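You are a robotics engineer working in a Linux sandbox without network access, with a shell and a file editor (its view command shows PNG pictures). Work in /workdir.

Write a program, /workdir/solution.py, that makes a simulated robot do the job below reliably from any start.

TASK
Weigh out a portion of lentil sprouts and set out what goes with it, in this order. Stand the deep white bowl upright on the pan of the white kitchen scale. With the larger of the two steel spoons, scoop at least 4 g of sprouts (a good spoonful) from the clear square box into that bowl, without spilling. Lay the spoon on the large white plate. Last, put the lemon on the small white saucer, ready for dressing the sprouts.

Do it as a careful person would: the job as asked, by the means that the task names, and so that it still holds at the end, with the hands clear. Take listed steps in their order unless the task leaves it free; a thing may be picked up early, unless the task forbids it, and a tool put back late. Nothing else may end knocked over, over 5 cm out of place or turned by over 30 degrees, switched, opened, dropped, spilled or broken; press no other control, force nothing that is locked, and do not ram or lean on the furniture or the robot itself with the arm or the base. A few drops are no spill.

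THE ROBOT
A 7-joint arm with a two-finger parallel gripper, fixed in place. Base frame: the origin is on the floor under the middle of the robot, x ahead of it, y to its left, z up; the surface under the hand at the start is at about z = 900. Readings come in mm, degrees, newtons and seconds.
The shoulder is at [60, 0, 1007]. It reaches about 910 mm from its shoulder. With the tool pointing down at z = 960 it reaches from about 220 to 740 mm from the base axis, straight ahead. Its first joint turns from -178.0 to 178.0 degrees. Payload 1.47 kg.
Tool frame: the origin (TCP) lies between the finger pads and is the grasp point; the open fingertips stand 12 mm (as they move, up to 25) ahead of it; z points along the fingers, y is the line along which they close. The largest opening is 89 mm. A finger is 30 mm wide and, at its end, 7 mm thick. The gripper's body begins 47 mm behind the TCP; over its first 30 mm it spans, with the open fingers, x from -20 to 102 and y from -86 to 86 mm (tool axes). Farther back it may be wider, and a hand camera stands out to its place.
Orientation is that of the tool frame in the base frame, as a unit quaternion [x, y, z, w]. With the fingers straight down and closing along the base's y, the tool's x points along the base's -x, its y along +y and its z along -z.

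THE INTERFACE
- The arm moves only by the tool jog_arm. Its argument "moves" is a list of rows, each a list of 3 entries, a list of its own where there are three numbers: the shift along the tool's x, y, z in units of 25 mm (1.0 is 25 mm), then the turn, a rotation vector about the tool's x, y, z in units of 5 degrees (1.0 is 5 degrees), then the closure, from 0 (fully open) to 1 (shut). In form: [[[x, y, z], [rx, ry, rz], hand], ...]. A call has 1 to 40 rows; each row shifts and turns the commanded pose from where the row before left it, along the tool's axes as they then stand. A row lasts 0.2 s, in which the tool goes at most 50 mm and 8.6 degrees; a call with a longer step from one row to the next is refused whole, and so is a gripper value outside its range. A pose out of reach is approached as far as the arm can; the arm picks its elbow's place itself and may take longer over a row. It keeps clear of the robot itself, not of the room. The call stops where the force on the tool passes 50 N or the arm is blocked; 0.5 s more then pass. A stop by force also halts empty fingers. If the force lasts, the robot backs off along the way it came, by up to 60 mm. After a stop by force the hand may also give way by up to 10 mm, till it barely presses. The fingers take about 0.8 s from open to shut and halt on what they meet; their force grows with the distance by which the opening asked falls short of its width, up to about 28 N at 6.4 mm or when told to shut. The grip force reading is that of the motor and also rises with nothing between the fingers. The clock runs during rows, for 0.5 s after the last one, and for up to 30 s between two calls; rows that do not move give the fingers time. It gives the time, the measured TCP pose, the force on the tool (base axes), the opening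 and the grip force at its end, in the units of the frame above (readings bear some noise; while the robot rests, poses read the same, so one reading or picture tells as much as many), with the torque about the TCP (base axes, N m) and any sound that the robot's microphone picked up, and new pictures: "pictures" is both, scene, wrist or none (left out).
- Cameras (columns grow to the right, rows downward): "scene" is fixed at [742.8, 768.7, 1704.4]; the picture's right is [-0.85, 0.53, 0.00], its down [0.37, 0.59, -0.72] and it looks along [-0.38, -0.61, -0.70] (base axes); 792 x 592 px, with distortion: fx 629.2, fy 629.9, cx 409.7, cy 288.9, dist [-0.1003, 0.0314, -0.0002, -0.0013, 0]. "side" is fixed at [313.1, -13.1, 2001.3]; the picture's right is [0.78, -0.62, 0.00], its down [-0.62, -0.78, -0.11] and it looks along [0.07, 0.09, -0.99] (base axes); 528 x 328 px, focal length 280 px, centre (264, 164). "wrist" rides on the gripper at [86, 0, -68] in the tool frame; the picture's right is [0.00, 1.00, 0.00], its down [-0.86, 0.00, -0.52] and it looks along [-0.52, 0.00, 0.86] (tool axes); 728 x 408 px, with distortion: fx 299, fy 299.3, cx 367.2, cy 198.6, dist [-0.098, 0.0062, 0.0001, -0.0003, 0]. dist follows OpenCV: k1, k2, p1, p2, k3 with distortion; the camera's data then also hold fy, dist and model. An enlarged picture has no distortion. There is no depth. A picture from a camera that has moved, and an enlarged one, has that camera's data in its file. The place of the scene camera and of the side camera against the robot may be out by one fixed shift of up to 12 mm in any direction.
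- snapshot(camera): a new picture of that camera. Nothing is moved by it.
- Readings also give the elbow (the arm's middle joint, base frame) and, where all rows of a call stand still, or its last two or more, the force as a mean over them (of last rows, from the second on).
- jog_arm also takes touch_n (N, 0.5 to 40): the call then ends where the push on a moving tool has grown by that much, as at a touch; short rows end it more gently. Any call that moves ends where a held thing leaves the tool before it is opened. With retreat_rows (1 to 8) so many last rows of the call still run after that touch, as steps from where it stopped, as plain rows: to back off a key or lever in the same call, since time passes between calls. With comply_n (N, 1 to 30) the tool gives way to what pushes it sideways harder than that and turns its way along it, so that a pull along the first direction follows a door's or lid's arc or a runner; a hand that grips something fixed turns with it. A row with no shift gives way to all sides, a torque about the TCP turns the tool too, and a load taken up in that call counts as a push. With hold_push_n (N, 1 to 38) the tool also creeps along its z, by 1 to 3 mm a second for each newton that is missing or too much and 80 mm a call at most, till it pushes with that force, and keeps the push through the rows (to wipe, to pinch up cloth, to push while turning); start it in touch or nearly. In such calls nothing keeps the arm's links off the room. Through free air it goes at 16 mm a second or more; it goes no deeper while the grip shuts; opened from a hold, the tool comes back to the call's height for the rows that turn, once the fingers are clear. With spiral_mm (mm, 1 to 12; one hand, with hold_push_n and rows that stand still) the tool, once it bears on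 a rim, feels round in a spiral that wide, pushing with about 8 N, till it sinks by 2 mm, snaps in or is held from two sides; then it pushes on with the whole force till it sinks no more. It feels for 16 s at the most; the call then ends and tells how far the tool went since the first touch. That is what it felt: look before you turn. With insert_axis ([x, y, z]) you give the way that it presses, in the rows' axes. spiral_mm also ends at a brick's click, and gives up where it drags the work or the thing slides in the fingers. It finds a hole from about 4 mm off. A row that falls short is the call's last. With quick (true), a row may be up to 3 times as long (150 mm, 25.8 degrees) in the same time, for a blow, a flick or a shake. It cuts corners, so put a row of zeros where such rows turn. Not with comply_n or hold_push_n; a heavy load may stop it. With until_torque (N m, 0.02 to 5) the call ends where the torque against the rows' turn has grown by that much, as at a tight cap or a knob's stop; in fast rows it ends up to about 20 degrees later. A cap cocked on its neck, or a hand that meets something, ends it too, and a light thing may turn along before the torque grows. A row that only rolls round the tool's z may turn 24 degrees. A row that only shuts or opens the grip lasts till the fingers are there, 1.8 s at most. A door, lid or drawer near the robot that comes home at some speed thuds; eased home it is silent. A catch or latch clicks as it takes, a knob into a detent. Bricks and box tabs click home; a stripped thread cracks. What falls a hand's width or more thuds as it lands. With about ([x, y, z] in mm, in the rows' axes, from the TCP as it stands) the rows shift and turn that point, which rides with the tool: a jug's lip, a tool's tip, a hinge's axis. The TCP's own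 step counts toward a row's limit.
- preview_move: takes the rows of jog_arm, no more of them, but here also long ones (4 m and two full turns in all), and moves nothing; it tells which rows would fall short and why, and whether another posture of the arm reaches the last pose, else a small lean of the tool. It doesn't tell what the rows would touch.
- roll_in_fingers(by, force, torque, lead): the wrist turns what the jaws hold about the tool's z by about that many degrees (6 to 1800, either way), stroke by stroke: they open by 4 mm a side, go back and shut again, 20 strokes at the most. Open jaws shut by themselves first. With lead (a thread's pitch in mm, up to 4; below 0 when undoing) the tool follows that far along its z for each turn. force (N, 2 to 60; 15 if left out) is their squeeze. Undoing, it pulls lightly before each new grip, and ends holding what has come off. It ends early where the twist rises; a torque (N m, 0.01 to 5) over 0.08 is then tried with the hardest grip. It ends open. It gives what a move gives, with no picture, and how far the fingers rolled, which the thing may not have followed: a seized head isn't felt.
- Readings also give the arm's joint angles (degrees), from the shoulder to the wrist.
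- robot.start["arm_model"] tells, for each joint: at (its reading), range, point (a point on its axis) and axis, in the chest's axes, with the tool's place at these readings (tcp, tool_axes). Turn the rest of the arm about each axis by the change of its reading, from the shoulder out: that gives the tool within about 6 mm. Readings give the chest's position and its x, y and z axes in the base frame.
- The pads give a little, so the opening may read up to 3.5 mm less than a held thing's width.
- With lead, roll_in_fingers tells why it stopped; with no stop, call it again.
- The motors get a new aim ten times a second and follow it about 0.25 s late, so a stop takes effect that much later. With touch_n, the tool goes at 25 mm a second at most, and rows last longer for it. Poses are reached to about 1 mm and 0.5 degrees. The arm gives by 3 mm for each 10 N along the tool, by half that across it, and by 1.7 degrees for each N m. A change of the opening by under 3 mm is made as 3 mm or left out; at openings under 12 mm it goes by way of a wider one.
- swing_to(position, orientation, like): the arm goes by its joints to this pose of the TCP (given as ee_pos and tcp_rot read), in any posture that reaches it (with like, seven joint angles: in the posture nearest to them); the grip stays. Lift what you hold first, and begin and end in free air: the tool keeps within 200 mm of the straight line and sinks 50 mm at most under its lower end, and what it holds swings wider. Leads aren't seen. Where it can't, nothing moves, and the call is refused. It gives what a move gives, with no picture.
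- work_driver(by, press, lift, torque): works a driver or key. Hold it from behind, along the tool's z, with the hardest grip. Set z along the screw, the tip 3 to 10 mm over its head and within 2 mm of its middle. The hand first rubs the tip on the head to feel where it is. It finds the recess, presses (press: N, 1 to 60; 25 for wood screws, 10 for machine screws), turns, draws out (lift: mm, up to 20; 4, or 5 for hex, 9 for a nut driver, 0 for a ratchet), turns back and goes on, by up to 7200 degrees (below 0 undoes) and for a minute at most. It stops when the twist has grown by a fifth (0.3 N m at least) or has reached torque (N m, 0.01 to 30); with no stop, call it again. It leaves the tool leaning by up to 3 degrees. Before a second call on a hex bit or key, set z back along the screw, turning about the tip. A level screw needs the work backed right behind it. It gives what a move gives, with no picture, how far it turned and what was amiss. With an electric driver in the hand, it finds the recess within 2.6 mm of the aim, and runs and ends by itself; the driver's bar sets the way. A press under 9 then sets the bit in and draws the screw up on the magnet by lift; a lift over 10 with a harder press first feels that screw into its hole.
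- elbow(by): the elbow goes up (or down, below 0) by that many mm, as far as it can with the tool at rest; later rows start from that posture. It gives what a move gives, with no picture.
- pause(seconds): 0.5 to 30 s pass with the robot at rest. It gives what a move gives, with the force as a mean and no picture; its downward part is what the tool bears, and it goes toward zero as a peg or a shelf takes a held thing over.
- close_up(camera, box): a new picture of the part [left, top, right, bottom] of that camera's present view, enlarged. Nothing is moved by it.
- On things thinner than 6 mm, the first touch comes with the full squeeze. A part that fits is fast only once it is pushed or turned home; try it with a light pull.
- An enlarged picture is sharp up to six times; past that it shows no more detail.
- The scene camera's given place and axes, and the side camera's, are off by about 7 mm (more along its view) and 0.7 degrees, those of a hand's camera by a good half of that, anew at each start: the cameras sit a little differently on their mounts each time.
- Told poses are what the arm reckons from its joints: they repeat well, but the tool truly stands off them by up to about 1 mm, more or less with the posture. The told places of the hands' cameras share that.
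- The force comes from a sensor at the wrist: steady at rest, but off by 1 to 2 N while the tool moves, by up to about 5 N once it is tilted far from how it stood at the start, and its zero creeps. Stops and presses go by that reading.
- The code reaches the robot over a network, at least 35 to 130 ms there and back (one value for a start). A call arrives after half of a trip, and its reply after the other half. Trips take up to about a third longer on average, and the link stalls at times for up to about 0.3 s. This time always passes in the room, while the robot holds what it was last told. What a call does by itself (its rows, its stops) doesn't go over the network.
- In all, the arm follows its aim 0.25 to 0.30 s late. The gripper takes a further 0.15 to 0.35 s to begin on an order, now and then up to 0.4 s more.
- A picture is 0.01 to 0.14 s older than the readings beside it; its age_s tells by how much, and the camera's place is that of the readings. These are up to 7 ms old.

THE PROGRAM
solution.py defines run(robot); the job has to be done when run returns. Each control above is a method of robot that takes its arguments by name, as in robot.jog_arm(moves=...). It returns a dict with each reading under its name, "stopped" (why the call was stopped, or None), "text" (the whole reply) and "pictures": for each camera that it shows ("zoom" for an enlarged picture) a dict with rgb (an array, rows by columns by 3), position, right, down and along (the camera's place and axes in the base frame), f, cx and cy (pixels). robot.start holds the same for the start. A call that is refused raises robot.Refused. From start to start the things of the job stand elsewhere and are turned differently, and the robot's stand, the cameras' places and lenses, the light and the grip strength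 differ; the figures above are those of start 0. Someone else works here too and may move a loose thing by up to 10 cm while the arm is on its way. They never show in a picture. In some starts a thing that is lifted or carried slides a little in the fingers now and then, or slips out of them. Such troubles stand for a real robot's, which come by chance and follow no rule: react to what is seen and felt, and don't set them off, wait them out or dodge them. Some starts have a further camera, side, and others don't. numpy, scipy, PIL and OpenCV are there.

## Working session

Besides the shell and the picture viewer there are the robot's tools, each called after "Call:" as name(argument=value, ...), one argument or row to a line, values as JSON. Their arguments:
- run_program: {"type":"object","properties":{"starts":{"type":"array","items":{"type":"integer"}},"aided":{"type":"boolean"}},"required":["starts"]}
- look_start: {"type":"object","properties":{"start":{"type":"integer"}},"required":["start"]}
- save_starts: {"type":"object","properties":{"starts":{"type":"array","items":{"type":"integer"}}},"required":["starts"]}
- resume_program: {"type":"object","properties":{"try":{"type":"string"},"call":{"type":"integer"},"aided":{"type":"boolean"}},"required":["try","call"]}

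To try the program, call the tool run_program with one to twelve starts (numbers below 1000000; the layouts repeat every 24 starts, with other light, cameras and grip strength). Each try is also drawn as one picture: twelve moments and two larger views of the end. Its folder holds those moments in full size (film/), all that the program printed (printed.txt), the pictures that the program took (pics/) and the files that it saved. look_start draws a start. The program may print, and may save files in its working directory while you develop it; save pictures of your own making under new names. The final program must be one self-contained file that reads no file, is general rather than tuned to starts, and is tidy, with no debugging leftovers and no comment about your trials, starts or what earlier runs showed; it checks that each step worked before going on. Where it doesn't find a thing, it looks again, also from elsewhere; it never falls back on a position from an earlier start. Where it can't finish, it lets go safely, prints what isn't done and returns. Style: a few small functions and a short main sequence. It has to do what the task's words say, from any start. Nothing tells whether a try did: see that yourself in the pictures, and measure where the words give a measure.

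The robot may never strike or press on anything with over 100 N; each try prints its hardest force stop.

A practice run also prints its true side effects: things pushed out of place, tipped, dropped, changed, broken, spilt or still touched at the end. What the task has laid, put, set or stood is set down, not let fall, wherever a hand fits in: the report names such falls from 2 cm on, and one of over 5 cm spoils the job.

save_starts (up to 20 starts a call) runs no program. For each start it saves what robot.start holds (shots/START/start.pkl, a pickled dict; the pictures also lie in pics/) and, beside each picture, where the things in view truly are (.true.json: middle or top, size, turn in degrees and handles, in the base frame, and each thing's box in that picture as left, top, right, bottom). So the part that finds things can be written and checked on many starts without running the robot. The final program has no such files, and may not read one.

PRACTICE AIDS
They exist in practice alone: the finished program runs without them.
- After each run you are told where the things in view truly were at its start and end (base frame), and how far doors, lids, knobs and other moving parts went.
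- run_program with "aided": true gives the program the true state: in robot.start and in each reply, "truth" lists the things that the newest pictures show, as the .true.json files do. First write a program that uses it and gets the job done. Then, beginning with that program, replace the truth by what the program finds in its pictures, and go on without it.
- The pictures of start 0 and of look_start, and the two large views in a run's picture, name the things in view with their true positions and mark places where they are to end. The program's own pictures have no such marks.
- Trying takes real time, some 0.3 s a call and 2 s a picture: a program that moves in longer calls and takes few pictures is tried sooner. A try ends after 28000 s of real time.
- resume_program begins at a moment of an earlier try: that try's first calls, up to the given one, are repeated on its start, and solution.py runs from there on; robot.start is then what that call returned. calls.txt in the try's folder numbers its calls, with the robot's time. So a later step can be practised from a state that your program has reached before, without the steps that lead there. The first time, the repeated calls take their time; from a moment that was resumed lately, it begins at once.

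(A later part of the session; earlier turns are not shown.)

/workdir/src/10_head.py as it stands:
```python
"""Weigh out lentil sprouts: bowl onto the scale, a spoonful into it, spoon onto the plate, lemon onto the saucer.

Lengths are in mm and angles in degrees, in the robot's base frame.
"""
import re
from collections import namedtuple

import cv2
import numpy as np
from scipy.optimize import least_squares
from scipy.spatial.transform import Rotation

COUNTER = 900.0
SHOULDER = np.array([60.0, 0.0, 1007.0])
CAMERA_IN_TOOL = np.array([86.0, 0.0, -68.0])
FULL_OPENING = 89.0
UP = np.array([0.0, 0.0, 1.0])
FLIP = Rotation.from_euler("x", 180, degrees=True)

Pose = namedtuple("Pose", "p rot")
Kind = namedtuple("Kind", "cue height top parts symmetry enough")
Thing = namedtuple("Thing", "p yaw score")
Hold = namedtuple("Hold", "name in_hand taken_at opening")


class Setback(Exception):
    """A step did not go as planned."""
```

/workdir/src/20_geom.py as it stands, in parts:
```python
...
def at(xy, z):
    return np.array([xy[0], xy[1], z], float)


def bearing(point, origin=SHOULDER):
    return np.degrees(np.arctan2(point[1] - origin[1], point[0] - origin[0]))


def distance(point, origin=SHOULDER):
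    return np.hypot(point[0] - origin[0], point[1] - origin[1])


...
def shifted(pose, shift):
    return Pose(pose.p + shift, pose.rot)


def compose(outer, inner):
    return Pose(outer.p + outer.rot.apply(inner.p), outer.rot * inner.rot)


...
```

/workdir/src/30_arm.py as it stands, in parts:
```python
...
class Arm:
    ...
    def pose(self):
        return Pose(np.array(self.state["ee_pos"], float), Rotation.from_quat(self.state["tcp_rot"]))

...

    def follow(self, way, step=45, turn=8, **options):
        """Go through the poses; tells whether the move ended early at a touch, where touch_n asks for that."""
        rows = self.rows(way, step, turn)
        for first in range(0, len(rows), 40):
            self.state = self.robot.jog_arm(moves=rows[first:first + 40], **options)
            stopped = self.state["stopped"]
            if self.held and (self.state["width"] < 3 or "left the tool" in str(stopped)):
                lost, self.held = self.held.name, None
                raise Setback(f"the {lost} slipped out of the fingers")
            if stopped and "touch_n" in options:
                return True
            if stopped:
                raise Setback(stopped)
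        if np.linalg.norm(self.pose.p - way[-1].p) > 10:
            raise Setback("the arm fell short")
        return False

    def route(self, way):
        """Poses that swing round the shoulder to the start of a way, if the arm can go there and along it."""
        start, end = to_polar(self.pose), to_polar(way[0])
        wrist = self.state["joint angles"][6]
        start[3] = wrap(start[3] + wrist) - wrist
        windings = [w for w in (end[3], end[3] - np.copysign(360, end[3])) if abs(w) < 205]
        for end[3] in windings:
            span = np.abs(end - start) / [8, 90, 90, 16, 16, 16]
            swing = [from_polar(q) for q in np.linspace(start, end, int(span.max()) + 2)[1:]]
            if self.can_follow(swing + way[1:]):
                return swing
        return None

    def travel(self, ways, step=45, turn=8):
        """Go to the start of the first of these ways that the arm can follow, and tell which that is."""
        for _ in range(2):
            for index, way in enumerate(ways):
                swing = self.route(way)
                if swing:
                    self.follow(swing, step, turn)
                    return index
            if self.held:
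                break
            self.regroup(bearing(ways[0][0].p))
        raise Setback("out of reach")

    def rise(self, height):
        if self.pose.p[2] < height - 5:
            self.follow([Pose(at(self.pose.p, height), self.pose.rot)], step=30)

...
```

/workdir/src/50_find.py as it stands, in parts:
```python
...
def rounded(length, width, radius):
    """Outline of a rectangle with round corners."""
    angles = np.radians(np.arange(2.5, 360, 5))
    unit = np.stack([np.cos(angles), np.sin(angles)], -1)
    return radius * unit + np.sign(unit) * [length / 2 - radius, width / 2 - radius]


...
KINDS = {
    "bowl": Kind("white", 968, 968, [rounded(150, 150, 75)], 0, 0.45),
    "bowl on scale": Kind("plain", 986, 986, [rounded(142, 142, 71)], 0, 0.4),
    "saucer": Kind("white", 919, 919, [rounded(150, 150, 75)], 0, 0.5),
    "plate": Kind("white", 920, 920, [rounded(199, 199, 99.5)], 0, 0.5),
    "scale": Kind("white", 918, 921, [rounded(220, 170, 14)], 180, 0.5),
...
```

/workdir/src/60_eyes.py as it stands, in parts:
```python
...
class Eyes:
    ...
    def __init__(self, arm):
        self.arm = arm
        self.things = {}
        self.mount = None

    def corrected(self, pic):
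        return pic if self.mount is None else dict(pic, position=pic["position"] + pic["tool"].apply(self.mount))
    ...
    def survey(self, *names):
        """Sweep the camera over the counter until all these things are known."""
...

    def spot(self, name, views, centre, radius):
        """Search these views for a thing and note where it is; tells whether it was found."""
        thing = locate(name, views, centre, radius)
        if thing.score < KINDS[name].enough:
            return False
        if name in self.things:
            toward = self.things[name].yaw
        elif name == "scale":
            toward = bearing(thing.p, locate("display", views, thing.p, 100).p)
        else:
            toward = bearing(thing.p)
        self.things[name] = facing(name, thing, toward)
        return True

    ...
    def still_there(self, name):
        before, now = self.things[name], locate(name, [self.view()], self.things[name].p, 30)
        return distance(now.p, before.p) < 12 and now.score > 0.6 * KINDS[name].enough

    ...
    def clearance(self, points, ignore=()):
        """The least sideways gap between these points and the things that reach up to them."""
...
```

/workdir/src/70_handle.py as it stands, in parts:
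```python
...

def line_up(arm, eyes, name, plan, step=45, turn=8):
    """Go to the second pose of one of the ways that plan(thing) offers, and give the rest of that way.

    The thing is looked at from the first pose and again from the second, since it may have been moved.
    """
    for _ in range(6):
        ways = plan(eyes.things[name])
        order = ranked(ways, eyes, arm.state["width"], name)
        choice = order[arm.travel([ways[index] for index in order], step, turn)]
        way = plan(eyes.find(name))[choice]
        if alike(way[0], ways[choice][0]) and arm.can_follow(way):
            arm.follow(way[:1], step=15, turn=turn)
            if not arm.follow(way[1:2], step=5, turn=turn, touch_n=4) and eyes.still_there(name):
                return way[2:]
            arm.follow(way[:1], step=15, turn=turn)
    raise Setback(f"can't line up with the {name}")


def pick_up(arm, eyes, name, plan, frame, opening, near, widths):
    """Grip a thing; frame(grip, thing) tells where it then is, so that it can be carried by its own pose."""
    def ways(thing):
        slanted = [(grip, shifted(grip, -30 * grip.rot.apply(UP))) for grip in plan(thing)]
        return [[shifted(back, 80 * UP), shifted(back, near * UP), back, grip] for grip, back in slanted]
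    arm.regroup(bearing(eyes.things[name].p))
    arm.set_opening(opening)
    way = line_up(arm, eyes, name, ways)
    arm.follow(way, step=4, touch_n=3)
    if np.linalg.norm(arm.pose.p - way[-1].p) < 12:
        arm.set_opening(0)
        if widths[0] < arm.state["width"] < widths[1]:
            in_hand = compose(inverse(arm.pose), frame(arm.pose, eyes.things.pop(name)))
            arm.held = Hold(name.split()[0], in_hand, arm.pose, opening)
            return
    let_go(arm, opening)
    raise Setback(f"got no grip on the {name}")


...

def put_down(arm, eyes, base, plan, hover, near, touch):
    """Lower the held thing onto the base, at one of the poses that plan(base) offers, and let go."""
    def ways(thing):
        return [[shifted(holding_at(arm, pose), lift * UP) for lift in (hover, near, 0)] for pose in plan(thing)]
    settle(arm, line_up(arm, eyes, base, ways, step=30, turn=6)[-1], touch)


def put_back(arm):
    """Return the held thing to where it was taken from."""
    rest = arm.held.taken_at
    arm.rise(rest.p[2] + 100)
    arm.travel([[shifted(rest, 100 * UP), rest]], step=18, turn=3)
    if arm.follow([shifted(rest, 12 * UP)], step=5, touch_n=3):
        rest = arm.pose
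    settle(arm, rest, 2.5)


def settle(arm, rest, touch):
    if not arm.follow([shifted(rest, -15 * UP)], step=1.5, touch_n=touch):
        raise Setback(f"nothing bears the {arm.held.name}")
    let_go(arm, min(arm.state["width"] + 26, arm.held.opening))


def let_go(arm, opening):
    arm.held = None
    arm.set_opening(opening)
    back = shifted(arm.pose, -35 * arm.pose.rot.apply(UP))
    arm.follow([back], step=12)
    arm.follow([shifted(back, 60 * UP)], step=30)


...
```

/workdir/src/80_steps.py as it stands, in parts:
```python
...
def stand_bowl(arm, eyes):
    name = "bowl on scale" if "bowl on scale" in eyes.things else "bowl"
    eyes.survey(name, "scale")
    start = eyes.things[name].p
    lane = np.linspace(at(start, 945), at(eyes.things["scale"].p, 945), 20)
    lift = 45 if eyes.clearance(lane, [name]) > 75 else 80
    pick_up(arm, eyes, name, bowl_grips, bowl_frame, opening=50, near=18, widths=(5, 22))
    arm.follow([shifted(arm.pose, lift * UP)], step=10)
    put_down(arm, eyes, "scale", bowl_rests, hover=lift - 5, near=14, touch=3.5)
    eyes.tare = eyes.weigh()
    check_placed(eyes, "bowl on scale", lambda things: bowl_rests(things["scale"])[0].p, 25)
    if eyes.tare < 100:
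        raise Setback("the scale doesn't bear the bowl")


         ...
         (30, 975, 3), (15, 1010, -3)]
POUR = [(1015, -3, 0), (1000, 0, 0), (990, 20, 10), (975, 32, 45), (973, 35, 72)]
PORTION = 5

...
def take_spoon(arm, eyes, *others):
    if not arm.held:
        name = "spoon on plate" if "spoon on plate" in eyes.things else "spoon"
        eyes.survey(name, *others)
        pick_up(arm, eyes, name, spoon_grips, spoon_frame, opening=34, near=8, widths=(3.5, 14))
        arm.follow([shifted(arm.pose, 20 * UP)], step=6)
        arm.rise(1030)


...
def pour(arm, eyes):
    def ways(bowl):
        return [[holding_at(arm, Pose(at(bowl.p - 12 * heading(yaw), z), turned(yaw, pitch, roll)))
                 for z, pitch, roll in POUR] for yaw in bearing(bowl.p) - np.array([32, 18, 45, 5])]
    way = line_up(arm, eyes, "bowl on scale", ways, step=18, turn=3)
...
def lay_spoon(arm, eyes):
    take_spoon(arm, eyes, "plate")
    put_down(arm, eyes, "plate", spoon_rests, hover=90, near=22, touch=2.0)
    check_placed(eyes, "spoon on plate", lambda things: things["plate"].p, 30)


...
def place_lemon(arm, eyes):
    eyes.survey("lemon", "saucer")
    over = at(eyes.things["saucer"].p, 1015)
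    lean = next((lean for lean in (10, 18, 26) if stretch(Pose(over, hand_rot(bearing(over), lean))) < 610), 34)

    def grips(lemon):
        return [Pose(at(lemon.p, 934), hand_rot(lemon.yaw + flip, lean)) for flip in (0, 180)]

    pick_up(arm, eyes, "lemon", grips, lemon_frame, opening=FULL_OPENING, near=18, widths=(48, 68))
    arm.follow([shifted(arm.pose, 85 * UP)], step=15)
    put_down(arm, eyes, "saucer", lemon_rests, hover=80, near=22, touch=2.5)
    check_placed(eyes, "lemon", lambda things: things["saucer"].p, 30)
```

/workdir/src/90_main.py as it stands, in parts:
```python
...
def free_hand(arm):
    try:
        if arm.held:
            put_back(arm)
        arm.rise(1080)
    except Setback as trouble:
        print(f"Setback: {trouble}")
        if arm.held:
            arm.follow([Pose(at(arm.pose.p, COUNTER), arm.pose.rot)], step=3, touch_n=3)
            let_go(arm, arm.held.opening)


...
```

```bash
cd /workdir && python3 - <<'E'
def sub(f,*pairs):
    s=open(f).read()
    for a,b in zip(pairs[::2],pairs[1::2]):
        assert a in s,(f,a)
        s=s.replace(a,b)
    open(f,'w').write(s)
sub('src/10_head.py','from collections import namedtuple\n','from collections import namedtuple\nfrom contextlib import suppress\n','"name in_hand taken_at opening"','"name in_hand width taken_at opening"')
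s=open('src/30_arm.py').read()
a=s.index('    def follow('); b=s.index('    def route(')
s=s[:a]+'''    def follow(self, way, step=45, turn=8, batch=40, **options):
        """Go through the poses, batch rows at a time; tells whether a touch, where asked for, ended the move."""
        rows = self.rows(way, step, turn)
        for first in range(0, len(rows), batch):
            self.state = self.robot.jog_arm(moves=rows[first:first + batch], **options)
            self.check_grip()
            if self.state["stopped"] and "touch_n" in options:
                return True
            if self.state["stopped"]:
                raise Setback(self.state["stopped"])
        if np.linalg.norm(self.pose.p - way[-1].p) > 10:
            raise Setback("the arm fell short")
        return False

    def check_grip(self):
        held = self.held
        if held and "left the tool" in str(self.state["stopped"]):
            self.held = None
            raise Setback(f"the {held.name} slipped out of the fingers")
        if held and held.width and abs(self.state["width"] - held.width) > 3:
            self.held = held._replace(width=None)
            raise Setback(f"the {held.name} slid in the fingers")

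'''+s[b:]
s=s.replace('def travel(self, ways, step=45, turn=8):','def travel(self, ways, **pace):').replace('self.follow(swing, step, turn)','self.follow(swing, **pace)')
open('src/30_arm.py','w').write(s)
sub('src/50_find.py','[rounded(142, 142, 71)], 0, 0.4)','[rounded(142, 142, 71)], 0, 0.36)')
sub('src/60_eyes.py','now.score > 0.6 * KINDS','now.score > 0.9 * KINDS',
 '        self.mount = None\n','        self.mount = None\n        self.tare = None\n',
 '''    def spot(self, name''','''    def seek(self, name, base):
        """The name under which a thing is known, which tells whether it lies on the counter or on its base."""
        placed = f"{name} on {base}"
        self.survey(base)
        if placed not in self.things:
            with suppress(Setback):
                self.survey(name)
            thing = self.things.get(name, self.things[base])
            if distance(thing.p, self.things[base].p) > 90:
                return name
            self.things.pop(name, None)
            self.things[placed] = thing._replace(p=at(thing.p, KINDS[placed].height))
        return placed

    def spot(self, name''')
s=open('src/70_handle.py').read()
s=s.replace('def line_up(arm, eyes, name, plan, step=45, turn=8):','def line_up(arm, eyes, name, plan, **pace):').replace('for index in order], step, turn)]','for index in order], **pace)]')
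s=s.replace('step=15, turn=turn)','step=15, turn=4)').replace('step=5, turn=turn, touch_n=4','step=5, turn=4, touch_n=4')
s=s.replace('Hold(name.split()[0], in_hand, arm.pose, opening)','Hold(name.split()[0], in_hand, arm.state["width"], arm.pose, opening)')
s=s.replace('def put_down(arm, eyes, base, plan, hover, near, touch):','def put_down(arm, eyes, base, plan, hover, near, touch, **pace):').replace('ways, step=30, turn=6)[-1]','ways, **pace)[-1]')
a=s.index('def put_back('); b=s.index('def let_go(')
s=s[:a]+'''def put_back(arm):
    """Return the held thing to where it was taken from; if it hangs askew, being lowered there rights it."""
    rest = arm.held.taken_at
    arm.rise(rest.p[2] + 100)
    arm.travel([[shifted(rest, 100 * UP), rest]], step=18, turn=3)
    arm.follow([shifted(rest, 2 * UP)], step=3, touch_n=8)
    let_go(arm)


def let_go(arm):
    opening, arm.held = min(arm.state["width"] + 26, arm.held.opening), None
    withdraw(arm, opening)


'''+s[b:].replace('''def let_go(arm, opening):
    arm.held = None
''','''def withdraw(arm, opening):
''')
s=s.replace('''    settle(arm, line_up(arm, eyes, base, ways, **pace)[-1], touch)
''','''    rest = line_up(arm, eyes, base, ways, **pace)[-1]
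    if not arm.follow([shifted(rest, -20 * UP)], step=1.5, touch_n=touch):
        raise Setback(f"nothing bears the {arm.held.name}")
    let_go(arm)
''').replace('''    let_go(arm, opening)
    raise Setback(f"got''','''    withdraw(arm, opening)
    raise Setback(f"got''')
open('src/70_handle.py','w').write(s)
sub('src/80_steps.py','''    name = "bowl on scale" if "bowl on scale" in eyes.things else "bowl"
    eyes.survey(name, "scale")
    start = eyes.things[name].p
    lane = np.linspace(at(start, 945), at(eyes.things["scale"].p, 945), 20)
    lift = 45 if eyes.clearance(lane, [name]) > 75 else 80
    pick_up(arm, eyes, name, bowl_grips, bowl_frame, opening=50, near=18, widths=(5, 22))
    arm.follow([shifted(arm.pose, lift * UP)], step=10)
    put_down(arm, eyes, "scale", bowl_rests, hover=lift - 5, near=14, touch=3.5)
''','''    pick_up(arm, eyes, eyes.seek("bowl", "scale"), bowl_grips, bowl_frame, opening=50, near=18, widths=(5, 18))
    lane = np.linspace(at(compose(arm.pose, arm.held.in_hand).p, 940), at(eyes.things["scale"].p, 940), 20)
    lift = 42 if eyes.clearance(lane) > 75 else 80
    arm.follow([shifted(arm.pose, lift * UP)], step=10)
    put_down(arm, eyes, "scale", bowl_rests, hover=lift - 10, near=14, touch=3.5, step=12, turn=4, batch=2)
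''',
'''        name = "spoon on plate" if "spoon on plate" in eyes.things else "spoon"
        eyes.survey(name, *others)
        pick_up(arm, eyes, name, spoon''','''        eyes.survey(*others)
        pick_up(arm, eyes, eyes.seek("spoon", "plate"), spoon''',
'take_spoon(arm, eyes, "plate")','take_spoon(arm, eyes)',
'hover=90, near=22, touch=2.0)','hover=90, near=22, touch=2.0, step=30, turn=6)',
'hover=80, near=22, touch=2.5)','hover=80, near=22, touch=2.5, step=30, turn=6)',
'POUR = [(1015, -3, 0), (1000, 0, 0), (990, 20, 10), (975, 32, 45), (973, 35, 72)]',
'''POUR = [(1015, -3, 0), (1000, 0, 0), (990, 20, 10), (975, 32, 45), (973, 35, 72)]
FAR_POUR = [(1015, -3, 0), (1003, 0, 0), (998, 8, 15), (992, 12, 50), (992, 14, 76)]''',
'''                 for z, pitch, roll in POUR] for yaw in bearing(bowl.p) - np.array([32, 18, 45, 5])]''',
'''                 for z, pitch, roll in path]
                for path in (POUR, FAR_POUR) for yaw in bearing(bowl.p) - np.array([32, 18, 45, 5, 60])]''',
'for flip in (0, 180)]','for flip in (0, 180, 25, -25, 155, 205)]')
sub('src/90_main.py','let_go(arm, arm.held.opening)','let_go(arm)')
E
./build.sh dev/debug.py dev/noscoop.py
```

```text
903 solution.py
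```

Call:
run_program(
  starts=[79,82,83,84,85,86,87,88,89,90,91,92],
  aided=true,
)

```text
start 79: the program ran to its end; ended at 259 s after 202 calls; force stops 0; side effects: none; picture: runs/021_start79/film.png
truly, at the start (base frame, mm): cereal bowl middle [496.0, 156.0, 934.0], turned 134.0 degrees; kitchen scale pan top [619.0, 362.0, 918.0], turned -45.0 degrees; spoon middle [276.0, 318.0, 909.0], turned 45.0 degrees; sprout box middle [403.0, 474.0, 933.0], turned -45.0 degrees; side plate middle [135.0, 452.0, 910.0], turned -42.0 degrees; lemon middle [319.0, 237.0, 928.0], turned 108.0 degrees; saucer middle [210.0, 669.0, 909.0], turned 131.0 degrees; kitchen scale tare button middle [584.0, 249.0, 919.0], slid to -0.0 (shut 0.0, open 2.0)
truly, at the end (base frame, mm): cereal bowl middle [621.0, 361.0, 952.0], turned 75.0 degrees; kitchen scale pan top [619.0, 362.0, 918.0], turned -45.0 degrees; spoon middle [135.0, 453.0, 922.0], turned 80.0 degrees; sprout box middle [403.0, 474.0, 933.0], turned -45.0 degrees; side plate middle [135.0, 452.0, 910.0], turned -42.0 degrees; lemon middle [209.0, 664.0, 932.0], turned 77.0 degrees; saucer middle [210.0, 669.0, 909.0], turned 131.0 degrees; bottle cap middle [240.0, 868.0, 1086.0], turned -25.0 degrees; oil bottle middle [240.0, 868.0, 996.0], turned -25.0 degrees; tumbler middle [0.0, 919.0, 946.0], turned -45.0 degrees
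truly, parts that move: kitchen scale tare button slides from 0 (shut) to 2 (open) mm: -0 at the start, -0 to -0 on the way, -0 at the end; kettle switch turns from 0 (shut) to 14 (open) degrees: 0 at the start, 0 to 0 on the way, 0 at the end; dial turns from 0 (shut) to 355 (open) degrees: 0 at the start, 0 to 0 on the way, 0 at the end; top counter drawer slides from 0 (shut) to 475 (open) mm: 0 at the start, 0 to 0 on the way, 0 at the end
Setback: the bowl slid in the fingers
0 g of sprouts in the bowl
Done.

start 82: the program ran to its end; ended at 202 s after 144 calls; force stops 0; side effects: none; picture: runs/021_start82/film.png
truly, at the start (base frame, mm): cereal bowl middle [501.0, 104.0, 934.0], turned 169.0 degrees; kitchen scale pan top [654.0, 326.0, 918.0], turned -45.0 degrees; spoon middle [261.0, 393.0, 909.0], turned -42.0 degrees; sprout box middle [438.0, 439.0, 933.0], turned -45.0 degrees; side plate middle [-6.0, 570.0, 910.0], turned 119.0 degrees; lemon middle [308.0, 192.0, 928.0], turned -57.0 degrees; saucer middle [268.0, 656.0, 909.0], turned 138.0 degrees
truly, at the end (base frame, mm): cereal bowl middle [659.0, 330.0, 952.0], turned 103.0 degrees; kitchen scale pan top [654.0, 326.0, 918.0], turned -45.0 degrees; spoon middle [-7.0, 572.0, 922.0], turned 95.0 degrees; sprout box middle [438.0, 439.0, 933.0], turned -45.0 degrees; side plate middle [-6.0, 570.0, 910.0], turned 119.0 degrees; lemon middle [267.0, 660.0, 932.0], turned -105.0 degrees; saucer middle [268.0, 656.0, 909.0], turned 138.0 degrees; bottle cap middle [276.0, 832.0, 1086.0], turned -25.0 degrees; oil bottle middle [276.0, 832.0, 996.0], turned -25.0 degrees; tumbler middle [35.0, 884.0, 946.0], turned -45.0 degrees; box lid middle [580.0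, 721.0, 905.0], turned -45.0 degrees
truly, parts that move: kitchen scale tare button slides from 0 (shut) to 2 (open) mm: -0 at the start, -0 to -0 on the way, -0 at the end; kettle switch turns from 0 (shut) to 14 (open) degrees: 0 at the start, 0 to 0 on the way, 0 at the end; dial turns from 0 (shut) to 355 (open) degrees: 0 at the start, 0 to 0 on the way, 0 at the end; kettle lid turns from 0 (shut) to 82 (open) degrees: -0 at the start, -0 to -0 on the way, -0 at the end
0 g of sprouts in the bowl
Done.

start 83: the program ran to its end; ended at 203 s after 143 calls; force stops 0; side effects: none; picture: runs/021_start83/film.png
truly, at the start (base frame, mm): cereal bowl middle [404.0, -239.0, 934.0], turned -80.0 degrees; kitchen scale pan top [643.0, -182.0, 918.0], turned -90.0 degrees; spoon middle [356.0, 83.0, 909.0], turned -9.0 degrees; sprout box middle [570.0, 50.0, 933.0], turned -90.0 degrees; side plate middle [337.0, 387.0, 910.0], turned -13.0 degrees; lemon middle [405.0, -51.0, 928.0], turned -84.0 degrees; saucer middle [567.0, 284.0, 909.0], turned -96.0 degrees
truly, at the end (base frame, mm): cereal bowl middle [649.0, -178.0, 952.0], turned -138.0 degrees; kitchen scale pan top [643.0, -182.0, 918.0], turned -90.0 degrees; spoon middle [337.0, 390.0, 923.0], turned 54.0 degrees; sprout box middle [570.0, 50.0, 933.0], turned -90.0 degrees; side plate middle [337.0, 387.0, 910.0], turned -13.0 degrees; lemon middle [560.0, 281.0, 932.0], turned 34.0 degrees; saucer middle [567.0, 284.0, 909.0], turned -96.0 degrees; bottle cap middle [734.0, 443.0, 1086.0], turned -70.0 degrees; oil bottle middle [734.0, 443.0, 996.0], turned -70.0 degrees; box lid middle [870.0, 150.0, 905.0], turned -90.0 degrees
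truly, parts that move: kitchen scale tare button slides from 0 (shut) to 2 (open) mm: -0 at the start, -0 to -0 on the way, -0 at the end; kettle switch turns from 0 (shut) to 14 (open) degrees: 0 at the start, 0 to 0 on the way, 0 at the end; dial turns from 0 (shut) to 355 (open) degrees: 0 at the start, 0 to 0 on the way, 0 at the end; kettle lid turns from 0 (shut) to 82 (open) degrees: -0 at the start, -0 to -0 on the way, -0 at the end; left bowl cupboard door turns from 0 (shut) to 108 (open) degrees: 0 at the start, 0 to 0 on the way, 0 at the end
0 g of sprouts in the bowl
Done.

start 84: the program ran to its end; ended at 196 s after 143 calls; force stops 0; side effects: none; picture: runs/021_start84/film.png
truly, at the start (base frame, mm): cereal bowl middle [432.0, 258.0, 934.0], turned 66.0 degrees; kitchen scale pan top [619.0, 432.0, 918.0], turned -45.0 degrees; spoon middle [223.0, 410.0, 909.0], turned 68.0 degrees; sprout box middle [403.0, 544.0, 933.0], turned -45.0 degrees; side plate middle [114.0, 572.0, 910.0], turned 124.0 degrees; lemon middle [336.0, 358.0, 928.0], turned -133.0 degrees; saucer middle [274.0, 759.0, 909.0], turned 74.0 degrees; kitchen scale tare button middle [584.0, 320.0, 919.0], slid to -0.0 (shut 0.0, open 2.0); kitchen scale middle [606.0, 419.0, 909.0], turned -45.0 degrees
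truly, at the end (base frame, mm): cereal bowl middle [620.0, 435.0, 952.0], turned -11.0 degrees; kitchen scale pan top [619.0, 432.0, 918.0], turned -45.0 degrees; spoon middle [115.0, 574.0, 923.0], turned 90.0 degrees; sprout box middle [403.0, 544.0, 933.0], turned -45.0 degrees; side plate middle [114.0, 572.0, 910.0], turned 124.0 degrees; lemon middle [275.0, 761.0, 932.0], turned -107.0 degrees; saucer middle [274.0, 759.0, 909.0], turned 74.0 degrees; bottle cap middle [241.0, 938.0, 1086.0], turned -25.0 degrees; oil bottle middle [241.0, 938.0, 996.0], turned -25.0 degrees; box lid middle [544.0, 827.0, 905.0], turned -45.0 degrees
truly, parts that move: kitchen scale tare button slides from 0 (shut) to 2 (open) mm: -0 at the start, -0 to -0 on the way, -0 at the end; kettle switch turns from 0 (shut) to 14 (open) degrees: 0 at the start, 0 to 0 on the way, 0 at the end; dial turns from 0 (shut) to 355 (open) degrees: 0 at the start, 0 to 0 on the way, 0 at the end; kettle lid turns from 0 (shut) to 82 (open) degrees: -0 at the start, -0 to -0 on the way, -0 at the end; left bowl cupboard door turns from 0 (shut) to 108 (open) degrees: 0 at the start, 0 to 0 on the way, 0 at the end
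0 g of sprouts in the bowl
Done.

start 85: the program ran to its end; ended at 259 s after 182 calls; force stops 0; side effects: none; picture: runs/021_start85/film.png
truly, at the start (base frame, mm): cereal bowl middle [498.0, 120.0, 934.0], turned 39.0 degrees; kitchen scale pan top [654.0, 326.0, 918.0], turned -45.0 degrees; spoon middle [252.0, 286.0, 909.0], turned -127.0 degrees; sprout box middle [438.0, 439.0, 933.0], turned -45.0 degrees; side plate middle [123.0, 460.0, 910.0], turned 116.0 degrees; lemon middle [363.0, 258.0, 928.0], turned 89.0 degrees; saucer middle [362.0, 653.0, 909.0], turned -144.0 degrees
truly, at the end (base frame, mm): cereal bowl middle [658.0, 326.0, 952.0], turned -26.0 degrees; kitchen scale pan top [654.0, 326.0, 918.0], turned -45.0 degrees; spoon middle [124.0, 462.0, 923.0], turned 82.0 degrees; sprout box middle [438.0, 439.0, 933.0], turned -45.0 degrees; side plate middle [123.0, 460.0, 910.0], turned 116.0 degrees; lemon middle [359.0, 648.0, 932.0], turned 65.0 degrees; saucer middle [362.0, 653.0, 909.0], turned -144.0 degrees; bottle cap middle [276.0, 832.0, 1086.0], turned -25.0 degrees; oil bottle middle [276.0, 832.0, 996.0], turned -25.0 degrees; box lid middle [580.0, 721.0, 905.0], turned -45.0 degrees; kitchen scale middle [641.0, 314.0, 909.0], turned -45.0 degrees
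truly, parts that move: kitchen scale tare button slides from 0 (shut) to 2 (open) mm: -0 at the start, -0 to -0 on the way, -0 at the end; kettle switch turns from 0 (shut) to 14 (open) degrees: 0 at the start, 0 to 0 on the way, 0 at the end; dial turns from 0 (shut) to 355 (open) degrees: 0 at the start, 0 to 0 on the way, 0 at the end; kettle lid turns from 0 (shut) to 82 (open) degrees: -0 at the start, -0 to -0 on the way, -0 at the end; left bowl cupboard door turns from 0 (shut) to 108 (open) degrees: 0 at the start, 0 to 0 on the way, 0 at the end; cupboard lamp switch rocker turns from -7 (shut) to 7 (open) degrees: -7 at the start, -7 to -7 on the way, -7 at the end
Setback: the spoon slipped out of the fingers
0 g of sprouts in the bowl
Done.

start 86: the program ran to its end; ended at 190 s after 145 calls; force stops 0; side effects: none; picture: runs/021_start86/film.png
truly, at the start (base frame, mm): cereal bowl middle [372.0, -239.0, 934.0], turned 59.0 degrees; kitchen scale pan top [643.0, -182.0, 918.0], turned -90.0 degrees; spoon middle [370.0, 30.0, 909.0], turned 0.0 degrees; sprout box middle [570.0, 50.0, 933.0], turned -90.0 degrees; side plate middle [370.0, 250.0, 910.0], turned -90.0 degrees; lemon middle [356.0, -45.0, 928.0], turned 21.0 degrees; saucer middle [567.0, 309.0, 909.0], turned -99.0 degrees; kitchen scale tare button middle [539.0, -237.0, 919.0], slid to -0.0 (shut 0.0, open 2.0); kitchen scale middle [625.0, -182.0, 909.0], turned -90.0 degrees; sponge middle [550.0, -545.0, 916.0]; kettle switch middle [748.0, -454.0, 938.0], turned to 0.0 degrees (shut 0.0, open 14.0)
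truly, at the end (base frame, mm): cereal bowl middle [647.0, -180.0, 952.0], turned 1.0 degrees; kitchen scale pan top [643.0, -182.0, 918.0], turned -90.0 degrees; spoon middle [373.0, 253.0, 923.0], turned 38.0 degrees; sprout box middle [570.0, 50.0, 933.0], turned -90.0 degrees; side plate middle [370.0, 250.0, 910.0], turned -90.0 degrees; lemon middle [562.0, 306.0, 932.0], turned 29.0 degrees; saucer middle [567.0, 309.0, 909.0], turned -99.0 degrees; bottle cap middle [734.0, 443.0, 1086.0], turned -70.0 degrees; oil bottle middle [734.0, 443.0, 996.0], turned -70.0 degrees; tumbler middle [600.0, 650.0, 946.0], turned -90.0 degrees; box lid middle [870.0, 150.0, 905.0], turned -90.0 degrees
truly, parts that move: kitchen scale tare button slides from 0 (shut) to 2 (open) mm: -0 at the start, -0 to -0 on the way, -0 at the end; kettle switch turns from 0 (shut) to 14 (open) degrees: 0 at the start, 0 to 0 on the way, 0 at the end; dial turns from 0 (shut) to 355 (open) degrees: 0 at the start, 0 to 0 on the way, 0 at the end; kettle lid turns from 0 (shut) to 82 (open) degrees: -0 at the start, -0 to -0 on the way, -0 at the end
0 g of sprouts in the bowl
Done.

start 87: the program ran to its end; ended at 192 s after 143 calls; force stops 0; side effects: none; picture: runs/021_start87/film.png
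truly, at the start (base frame, mm): cereal bowl middle [475.0, -174.0, 934.0], turned -172.0 degrees; kitchen scale pan top [643.0, -32.0, 918.0], turned -90.0 degrees; spoon middle [370.0, 180.0, 909.0], turned 0.0 degrees; sprout box middle [570.0, 200.0, 933.0], turned -90.0 degrees; side plate middle [372.0, 449.0, 910.0], turned -138.0 degrees; lemon middle [351.0, 113.0, 928.0], turned 173.0 degrees; saucer middle [620.0, 442.0, 909.0], turned 102.0 degrees; kitchen scale tare button middle [539.0, -87.0, 919.0], slid to -0.0 (shut 0.0, open 2.0); kitchen scale middle [625.0, -32.0, 909.0], turned -90.0 degrees; sponge middle [550.0, -395.0, 916.0]
truly, at the end (base frame, mm): cereal bowl middle [644.0, -26.0, 952.0], turned 133.0 degrees; kitchen scale pan top [643.0, -32.0, 918.0], turned -90.0 degrees; spoon middle [377.0, 452.0, 923.0], turned 55.0 degrees; sprout box middle [570.0, 200.0, 933.0], turned -90.0 degrees; side plate middle [372.0, 449.0, 910.0], turned -138.0 degrees; lemon middle [625.0, 446.0, 932.0], turned -141.0 degrees; saucer middle [620.0, 442.0, 909.0], turned 102.0 degrees; bottle cap middle [734.0, 593.0, 1086.0], turned -70.0 degrees; oil bottle middle [734.0, 593.0, 996.0], turned -70.0 degrees; box lid middle [870.0, 300.0, 905.0], turned -90.0 degrees; kitchen scale middle [625.0, -32.0, 909.0], turned -90.0 degrees
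truly, parts that move: kitchen scale tare button slides from 0 (shut) to 2 (open) mm: -0 at the start, -0 to -0 on the way, -0 at the end; kettle switch turns from 0 (shut) to 14 (open) degrees: 0 at the start, 0 to 0 on the way, 0 at the end; kettle lid turns from 0 (shut) to 82 (open) degrees: -0 at the start, -0 to -0 on the way, -0 at the end; dial turns from 0 (shut) to 355 (open) degrees: 0 at the start, 0 to 0 on the way, 0 at the end
0 g of sprouts in the bowl
Done.

start 88: the program ran to its end; ended at 200 s after 143 calls; force stops 0; side effects: none; picture: runs/021_start88/film.png
truly, at the start (base frame, mm): cereal bowl middle [401.0, -80.0, 934.0], turned 1.0 degrees; kitchen scale pan top [643.0, -32.0, 918.0], turned -90.0 degrees; spoon middle [381.0, 250.0, 909.0], turned -111.0 degrees; sprout box middle [570.0, 200.0, 933.0], turned -90.0 degrees; side plate middle [359.0, 597.0, 910.0], turned -78.0 degrees; lemon middle [330.0, 83.0, 928.0], turned 154.0 degrees; saucer middle [654.0, 402.0, 909.0], turned 90.0 degrees; kitchen scale tare button middle [539.0, -87.0, 919.0], slid to -0.0 (shut 0.0, open 2.0); kitchen scale middle [625.0, -32.0, 909.0], turned -90.0 degrees
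truly, at the end (base frame, mm): cereal bowl middle [646.0, -30.0, 952.0], turned -67.0 degrees; kitchen scale pan top [643.0, -32.0, 918.0], turned -90.0 degrees; spoon middle [358.0, 594.0, 922.0], turned 63.0 degrees; sprout box middle [570.0, 200.0, 933.0], turned -90.0 degrees; side plate middle [359.0, 597.0, 910.0], turned -78.0 degrees; lemon middle [655.0, 404.0, 932.0], turned -150.0 degrees; saucer middle [654.0, 402.0, 909.0], turned 90.0 degrees; bottle cap middle [734.0, 593.0, 1086.0], turned -70.0 degrees; oil bottle middle [734.0, 593.0, 996.0], turned -70.0 degrees; box lid middle [870.0, 300.0, 905.0], turned -90.0 degrees; kitchen scale middle [625.0, -32.0, 909.0], turned -90.0 degrees
truly, parts that move: kitchen scale tare button slides from 0 (shut) to 2 (open) mm: -0 at the start, -0 to -0 on the way, -0 at the end; kettle switch turns from 0 (shut) to 14 (open) degrees: 0 at the start, 0 to 0 on the way, 0 at the end; dial turns from 0 (shut) to 355 (open) degrees: 0 at the start, 0 to 0 on the way, 0 at the end; kettle lid turns from 0 (shut) to 82 (open) degrees: -0 at the start, -0 to -0 on the way, -0 at the end; left bowl cupboard door turns from 0 (shut) to 108 (open) degrees: 0 at the start, 0 to 0 on the way, 0 at the end; top counter drawer slides from 0 (shut) to 475 (open) mm: 0 at the start, 0 to 0 on the way, 0 at the end; second counter drawer slides from 0 (shut) to 475 (open) mm: 0 at the start, 0 to 0 on the way, 0 at the end; cupboard lamp switch rocker turns from -7 (shut) to 7 (open) degrees: -7 at the start, -7 to -7 on the way, -7 at the end
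0 g of sprouts in the bowl
Done.

start 89: the program ran to its end; ended at 202 s after 145 calls; force stops 0; side effects: none; picture: runs/021_start89/film.png
truly, at the start (base frame, mm): cereal bowl middle [349.0, -187.0, 934.0], turned -177.0 degrees; kitchen scale pan top [643.0, -132.0, 918.0], turned -90.0 degrees; spoon middle [370.0, 80.0, 909.0], turned 0.0 degrees; sprout box middle [570.0, 100.0, 933.0], turned -90.0 degrees; side plate middle [382.0, 422.0, 910.0], turned 19.0 degrees; lemon middle [433.0, 166.0, 928.0], turned 87.0 degrees; saucer middle [629.0, 309.0, 909.0], turned 73.0 degrees; kitchen scale tare button middle [539.0, -187.0, 919.0], slid to -0.0 (shut 0.0, open 2.0); kitchen scale middle [625.0, -132.0, 909.0], turned -90.0 degrees; sponge middle [550.0, -495.0, 916.0]
truly, at the end (base frame, mm): cereal bowl middle [647.0, -129.0, 952.0], turned 120.0 degrees; kitchen scale pan top [643.0, -132.0, 918.0], turned -90.0 degrees; spoon middle [382.0, 425.0, 922.0], turned 53.0 degrees; sprout box middle [570.0, 100.0, 933.0], turned -90.0 degrees; side plate middle [382.0, 422.0, 910.0], turned 19.0 degrees; lemon middle [623.0, 305.0, 932.0], turned 16.0 degrees; saucer middle [629.0, 309.0, 909.0], turned 73.0 degrees; bottle cap middle [734.0, 493.0, 1086.0], turned -70.0 degrees; oil bottle middle [734.0, 493.0, 996.0], turned -70.0 degrees; box lid middle [870.0, 200.0, 905.0], turned -90.0 degrees; kitchen scale middle [625.0, -132.0, 909.0], turned -90.0 degrees
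truly, parts that move: kitchen scale tare button slides from 0 (shut) to 2 (open) mm: -0 at the start, -0 to -0 on the way, -0 at the end; kettle switch turns from 0 (shut) to 14 (open) degrees: 0 at the start, 0 to 0 on the way, 0 at the end; dial turns from 0 (shut) to 355 (open) degrees: 0 at the start, 0 to 0 on the way, 0 at the end; kettle lid turns from 0 (shut) to 82 (open) degrees: -0 at the start, -0 to -0 on the way, -0 at the end; top counter drawer slides from 0 (shut) to 475 (open) mm: 0 at the start, 0 to 0 on the way, 0 at the end
0 g of sprouts in the bowl
Done.

start 90: the program ran to its end; ended at 194 s after 143 calls; force stops 0; side effects: none; picture: runs/021_start90/film.png
truly, at the start (base frame, mm): cereal bowl middle [478.0, 141.0, 934.0], turned 32.0 degrees; kitchen scale pan top [619.0, 361.0, 918.0], turned -45.0 degrees; spoon middle [222.0, 260.0, 909.0], turned 134.0 degrees; sprout box middle [403.0, 474.0, 933.0], turned -45.0 degrees; side plate middle [12.0, 549.0, 910.0], turned -165.0 degrees; lemon middle [381.0, 275.0, 928.0], turned -79.0 degrees; saucer middle [250.0, 658.0, 909.0], turned -60.0 degrees; kitchen scale tare button middle [584.0, 249.0, 919.0], slid to -0.0 (shut 0.0, open 2.0); kitchen scale middle [606.0, 349.0, 909.0], turned -45.0 degrees
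truly, at the end (base frame, mm): cereal bowl middle [620.0, 366.0, 952.0], turned -33.0 degrees; kitchen scale pan top [619.0, 361.0, 918.0], turned -45.0 degrees; spoon middle [10.0, 550.0, 922.0], turned 94.0 degrees; sprout box middle [403.0, 474.0, 933.0], turned -45.0 degrees; side plate middle [12.0, 549.0, 910.0], turned -165.0 degrees; lemon middle [249.0, 660.0, 932.0], turned -104.0 degrees; saucer middle [250.0, 658.0, 909.0], turned -60.0 degrees; bottle cap middle [241.0, 868.0, 1086.0], turned -25.0 degrees; oil bottle middle [241.0, 868.0, 996.0], turned -25.0 degrees; box lid middle [544.0, 757.0, 905.0], turned -45.0 degrees
truly, parts that move: kitchen scale tare button slides from 0 (shut) to 2 (open) mm: -0 at the start, -0 to -0 on the way, -0 at the end; kettle switch turns from 0 (shut) to 14 (open) degrees: 0 at the start, 0 to 0 on the way, 0 at the end; dial turns from 0 (shut) to 355 (open) degrees: 0 at the start, 0 to 0 on the way, 0 at the end; kettle lid turns from 0 (shut) to 82 (open) degrees: -0 at the start, -0 to -0 on the way, -0 at the end; top counter drawer slides from 0 (shut) to 475 (open) mm: 0 at the start, 0 to 0 on the way, 0 at the end
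0 g of sprouts in the bowl
Done.

start 91: the program ran to its end; ended at 249 s after 189 calls; force stops 0; side effects: none; picture: runs/021_start91/film.png
truly, at the start (base frame, mm): cereal bowl middle [386.0, 204.0, 934.0], turned 58.0 degrees; kitchen scale pan top [583.0, 397.0, 918.0], turned -45.0 degrees; spoon middle [181.0, 375.0, 909.0], turned 18.0 degrees; sprout box middle [367.0, 509.0, 933.0], turned -45.0 degrees; side plate middle [10.0, 544.0, 910.0], turned 150.0 degrees; lemon middle [225.0, 271.0, 928.0], turned -137.0 degrees; saucer middle [215.0, 686.0, 909.0], turned -134.0 degrees; kitchen scale tare button middle [549.0, 284.0, 919.0], slid to -0.0 (shut 0.0, open 2.0); kitchen scale middle [570.0, 384.0, 909.0], turned -45.0 degrees
truly, at the end (base frame, mm): cereal bowl middle [585.0, 398.0, 952.0], turned -16.0 degrees; kitchen scale pan top [583.0, 397.0, 918.0], turned -45.0 degrees; spoon middle [11.0, 543.0, 923.0], turned 97.0 degrees; sprout box middle [367.0, 509.0, 933.0], turned -45.0 degrees; side plate middle [10.0, 544.0, 910.0], turned 150.0 degrees; lemon middle [216.0, 687.0, 932.0], turned -108.0 degrees; saucer middle [215.0, 686.0, 909.0], turned -134.0 degrees; bottle cap middle [205.0, 903.0, 1086.0], turned -25.0 degrees; oil bottle middle [205.0, 903.0, 996.0], turned -25.0 degrees; box lid middle [509.0, 792.0, 905.0], turned -45.0 degrees
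truly, parts that move: kitchen scale tare button slides from 0 (shut) to 2 (open) mm: -0 at the start, -0 to -0 on the way, -0 at the end; kettle switch turns from 0 (shut) to 14 (open) degrees: 0 at the start, 0 to 0 on the way, 0 at the end; dial turns from 0 (shut) to 355 (open) degrees: 0 at the start, 0 to 0 on the way, 0 at the end; kettle lid turns from 0 (shut) to 82 (open) degrees: -0 at the start, -0 to -0 on the way, -0 at the end; left bowl cupboard door turns from 0 (shut) to 108 (open) degrees: 0 at the start, 0 to 0 on the way, 0 at the end
Setback: the bowl slid in the fingers
0 g of sprouts in the bowl
Done.

start 92: the program ran to its end; ended at 189 s after 143 calls; force stops 0; side effects: none; picture: runs/021_start92/film.png
truly, at the start (base frame, mm): cereal bowl middle [445.0, -178.0, 934.0], turned -89.0 degrees; kitchen scale pan top [693.0, -132.0, 918.0], turned -90.0 degrees; spoon middle [382.0, 130.0, 909.0], turned 13.0 degrees; sprout box middle [620.0, 100.0, 933.0], turned -90.0 degrees; side plate middle [395.0, 458.0, 910.0], turned -22.0 degrees; lemon middle [388.0, 3.0, 928.0], turned 7.0 degrees; saucer middle [705.0, 323.0, 909.0], turned 157.0 degrees; kitchen scale tare button middle [589.0, -187.0, 919.0], slid to -0.0 (shut 0.0, open 2.0); kitchen scale middle [675.0, -132.0, 909.0], turned -90.0 degrees
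truly, at the end (base frame, mm): cereal bowl middle [700.0, -129.0, 952.0], turned -156.0 degrees; kitchen scale pan top [693.0, -132.0, 918.0], turned -90.0 degrees; spoon middle [397.0, 458.0, 922.0], turned 54.0 degrees; sprout box middle [620.0, 100.0, 933.0], turned -90.0 degrees; side plate middle [395.0, 458.0, 910.0], turned -22.0 degrees; lemon middle [698.0, 321.0, 932.0], turned 24.0 degrees; saucer middle [705.0, 323.0, 909.0], turned 157.0 degrees; bottle cap middle [784.0, 493.0, 1086.0], turned -70.0 degrees; oil bottle middle [784.0, 493.0, 996.0], turned -70.0 degrees; box lid middle [920.0, 200.0, 905.0], turned -90.0 degrees; kitchen scale middle [675.0, -132.0, 909.0], turned -90.0 degrees
truly, parts that move: kitchen scale tare button slides from 0 (shut) to 2 (open) mm: -0 at the start, -0 to -0 on the way, -0 at the end; kettle switch turns from 0 (shut) to 14 (open) degrees: 0 at the start, 0 to 0 on the way, 0 at the end; dial turns from 0 (shut) to 355 (open) degrees: 0 at the start, 0 to 0 on the way, 0 at the end; kettle lid turns from 0 (shut) to 82 (open) degrees: -0 at the start, -0 to -0 on the way, -0 at the end; left bowl cupboard door turns from 0 (shut) to 108 (open) degrees: 0 at the start, 0 to 0 on the way, 0 at the end; top counter drawer slides from 0 (shut) to 475 (open) mm: 0 at the start, 0 to 0 on the way, 0 at the end; cupboard lamp switch rocker turns from -7 (shut) to 7 (open) degrees: -7 at the start, -7 to -7 on the way, -7 at the end
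0 g of sprouts in the bowl
Done.
```

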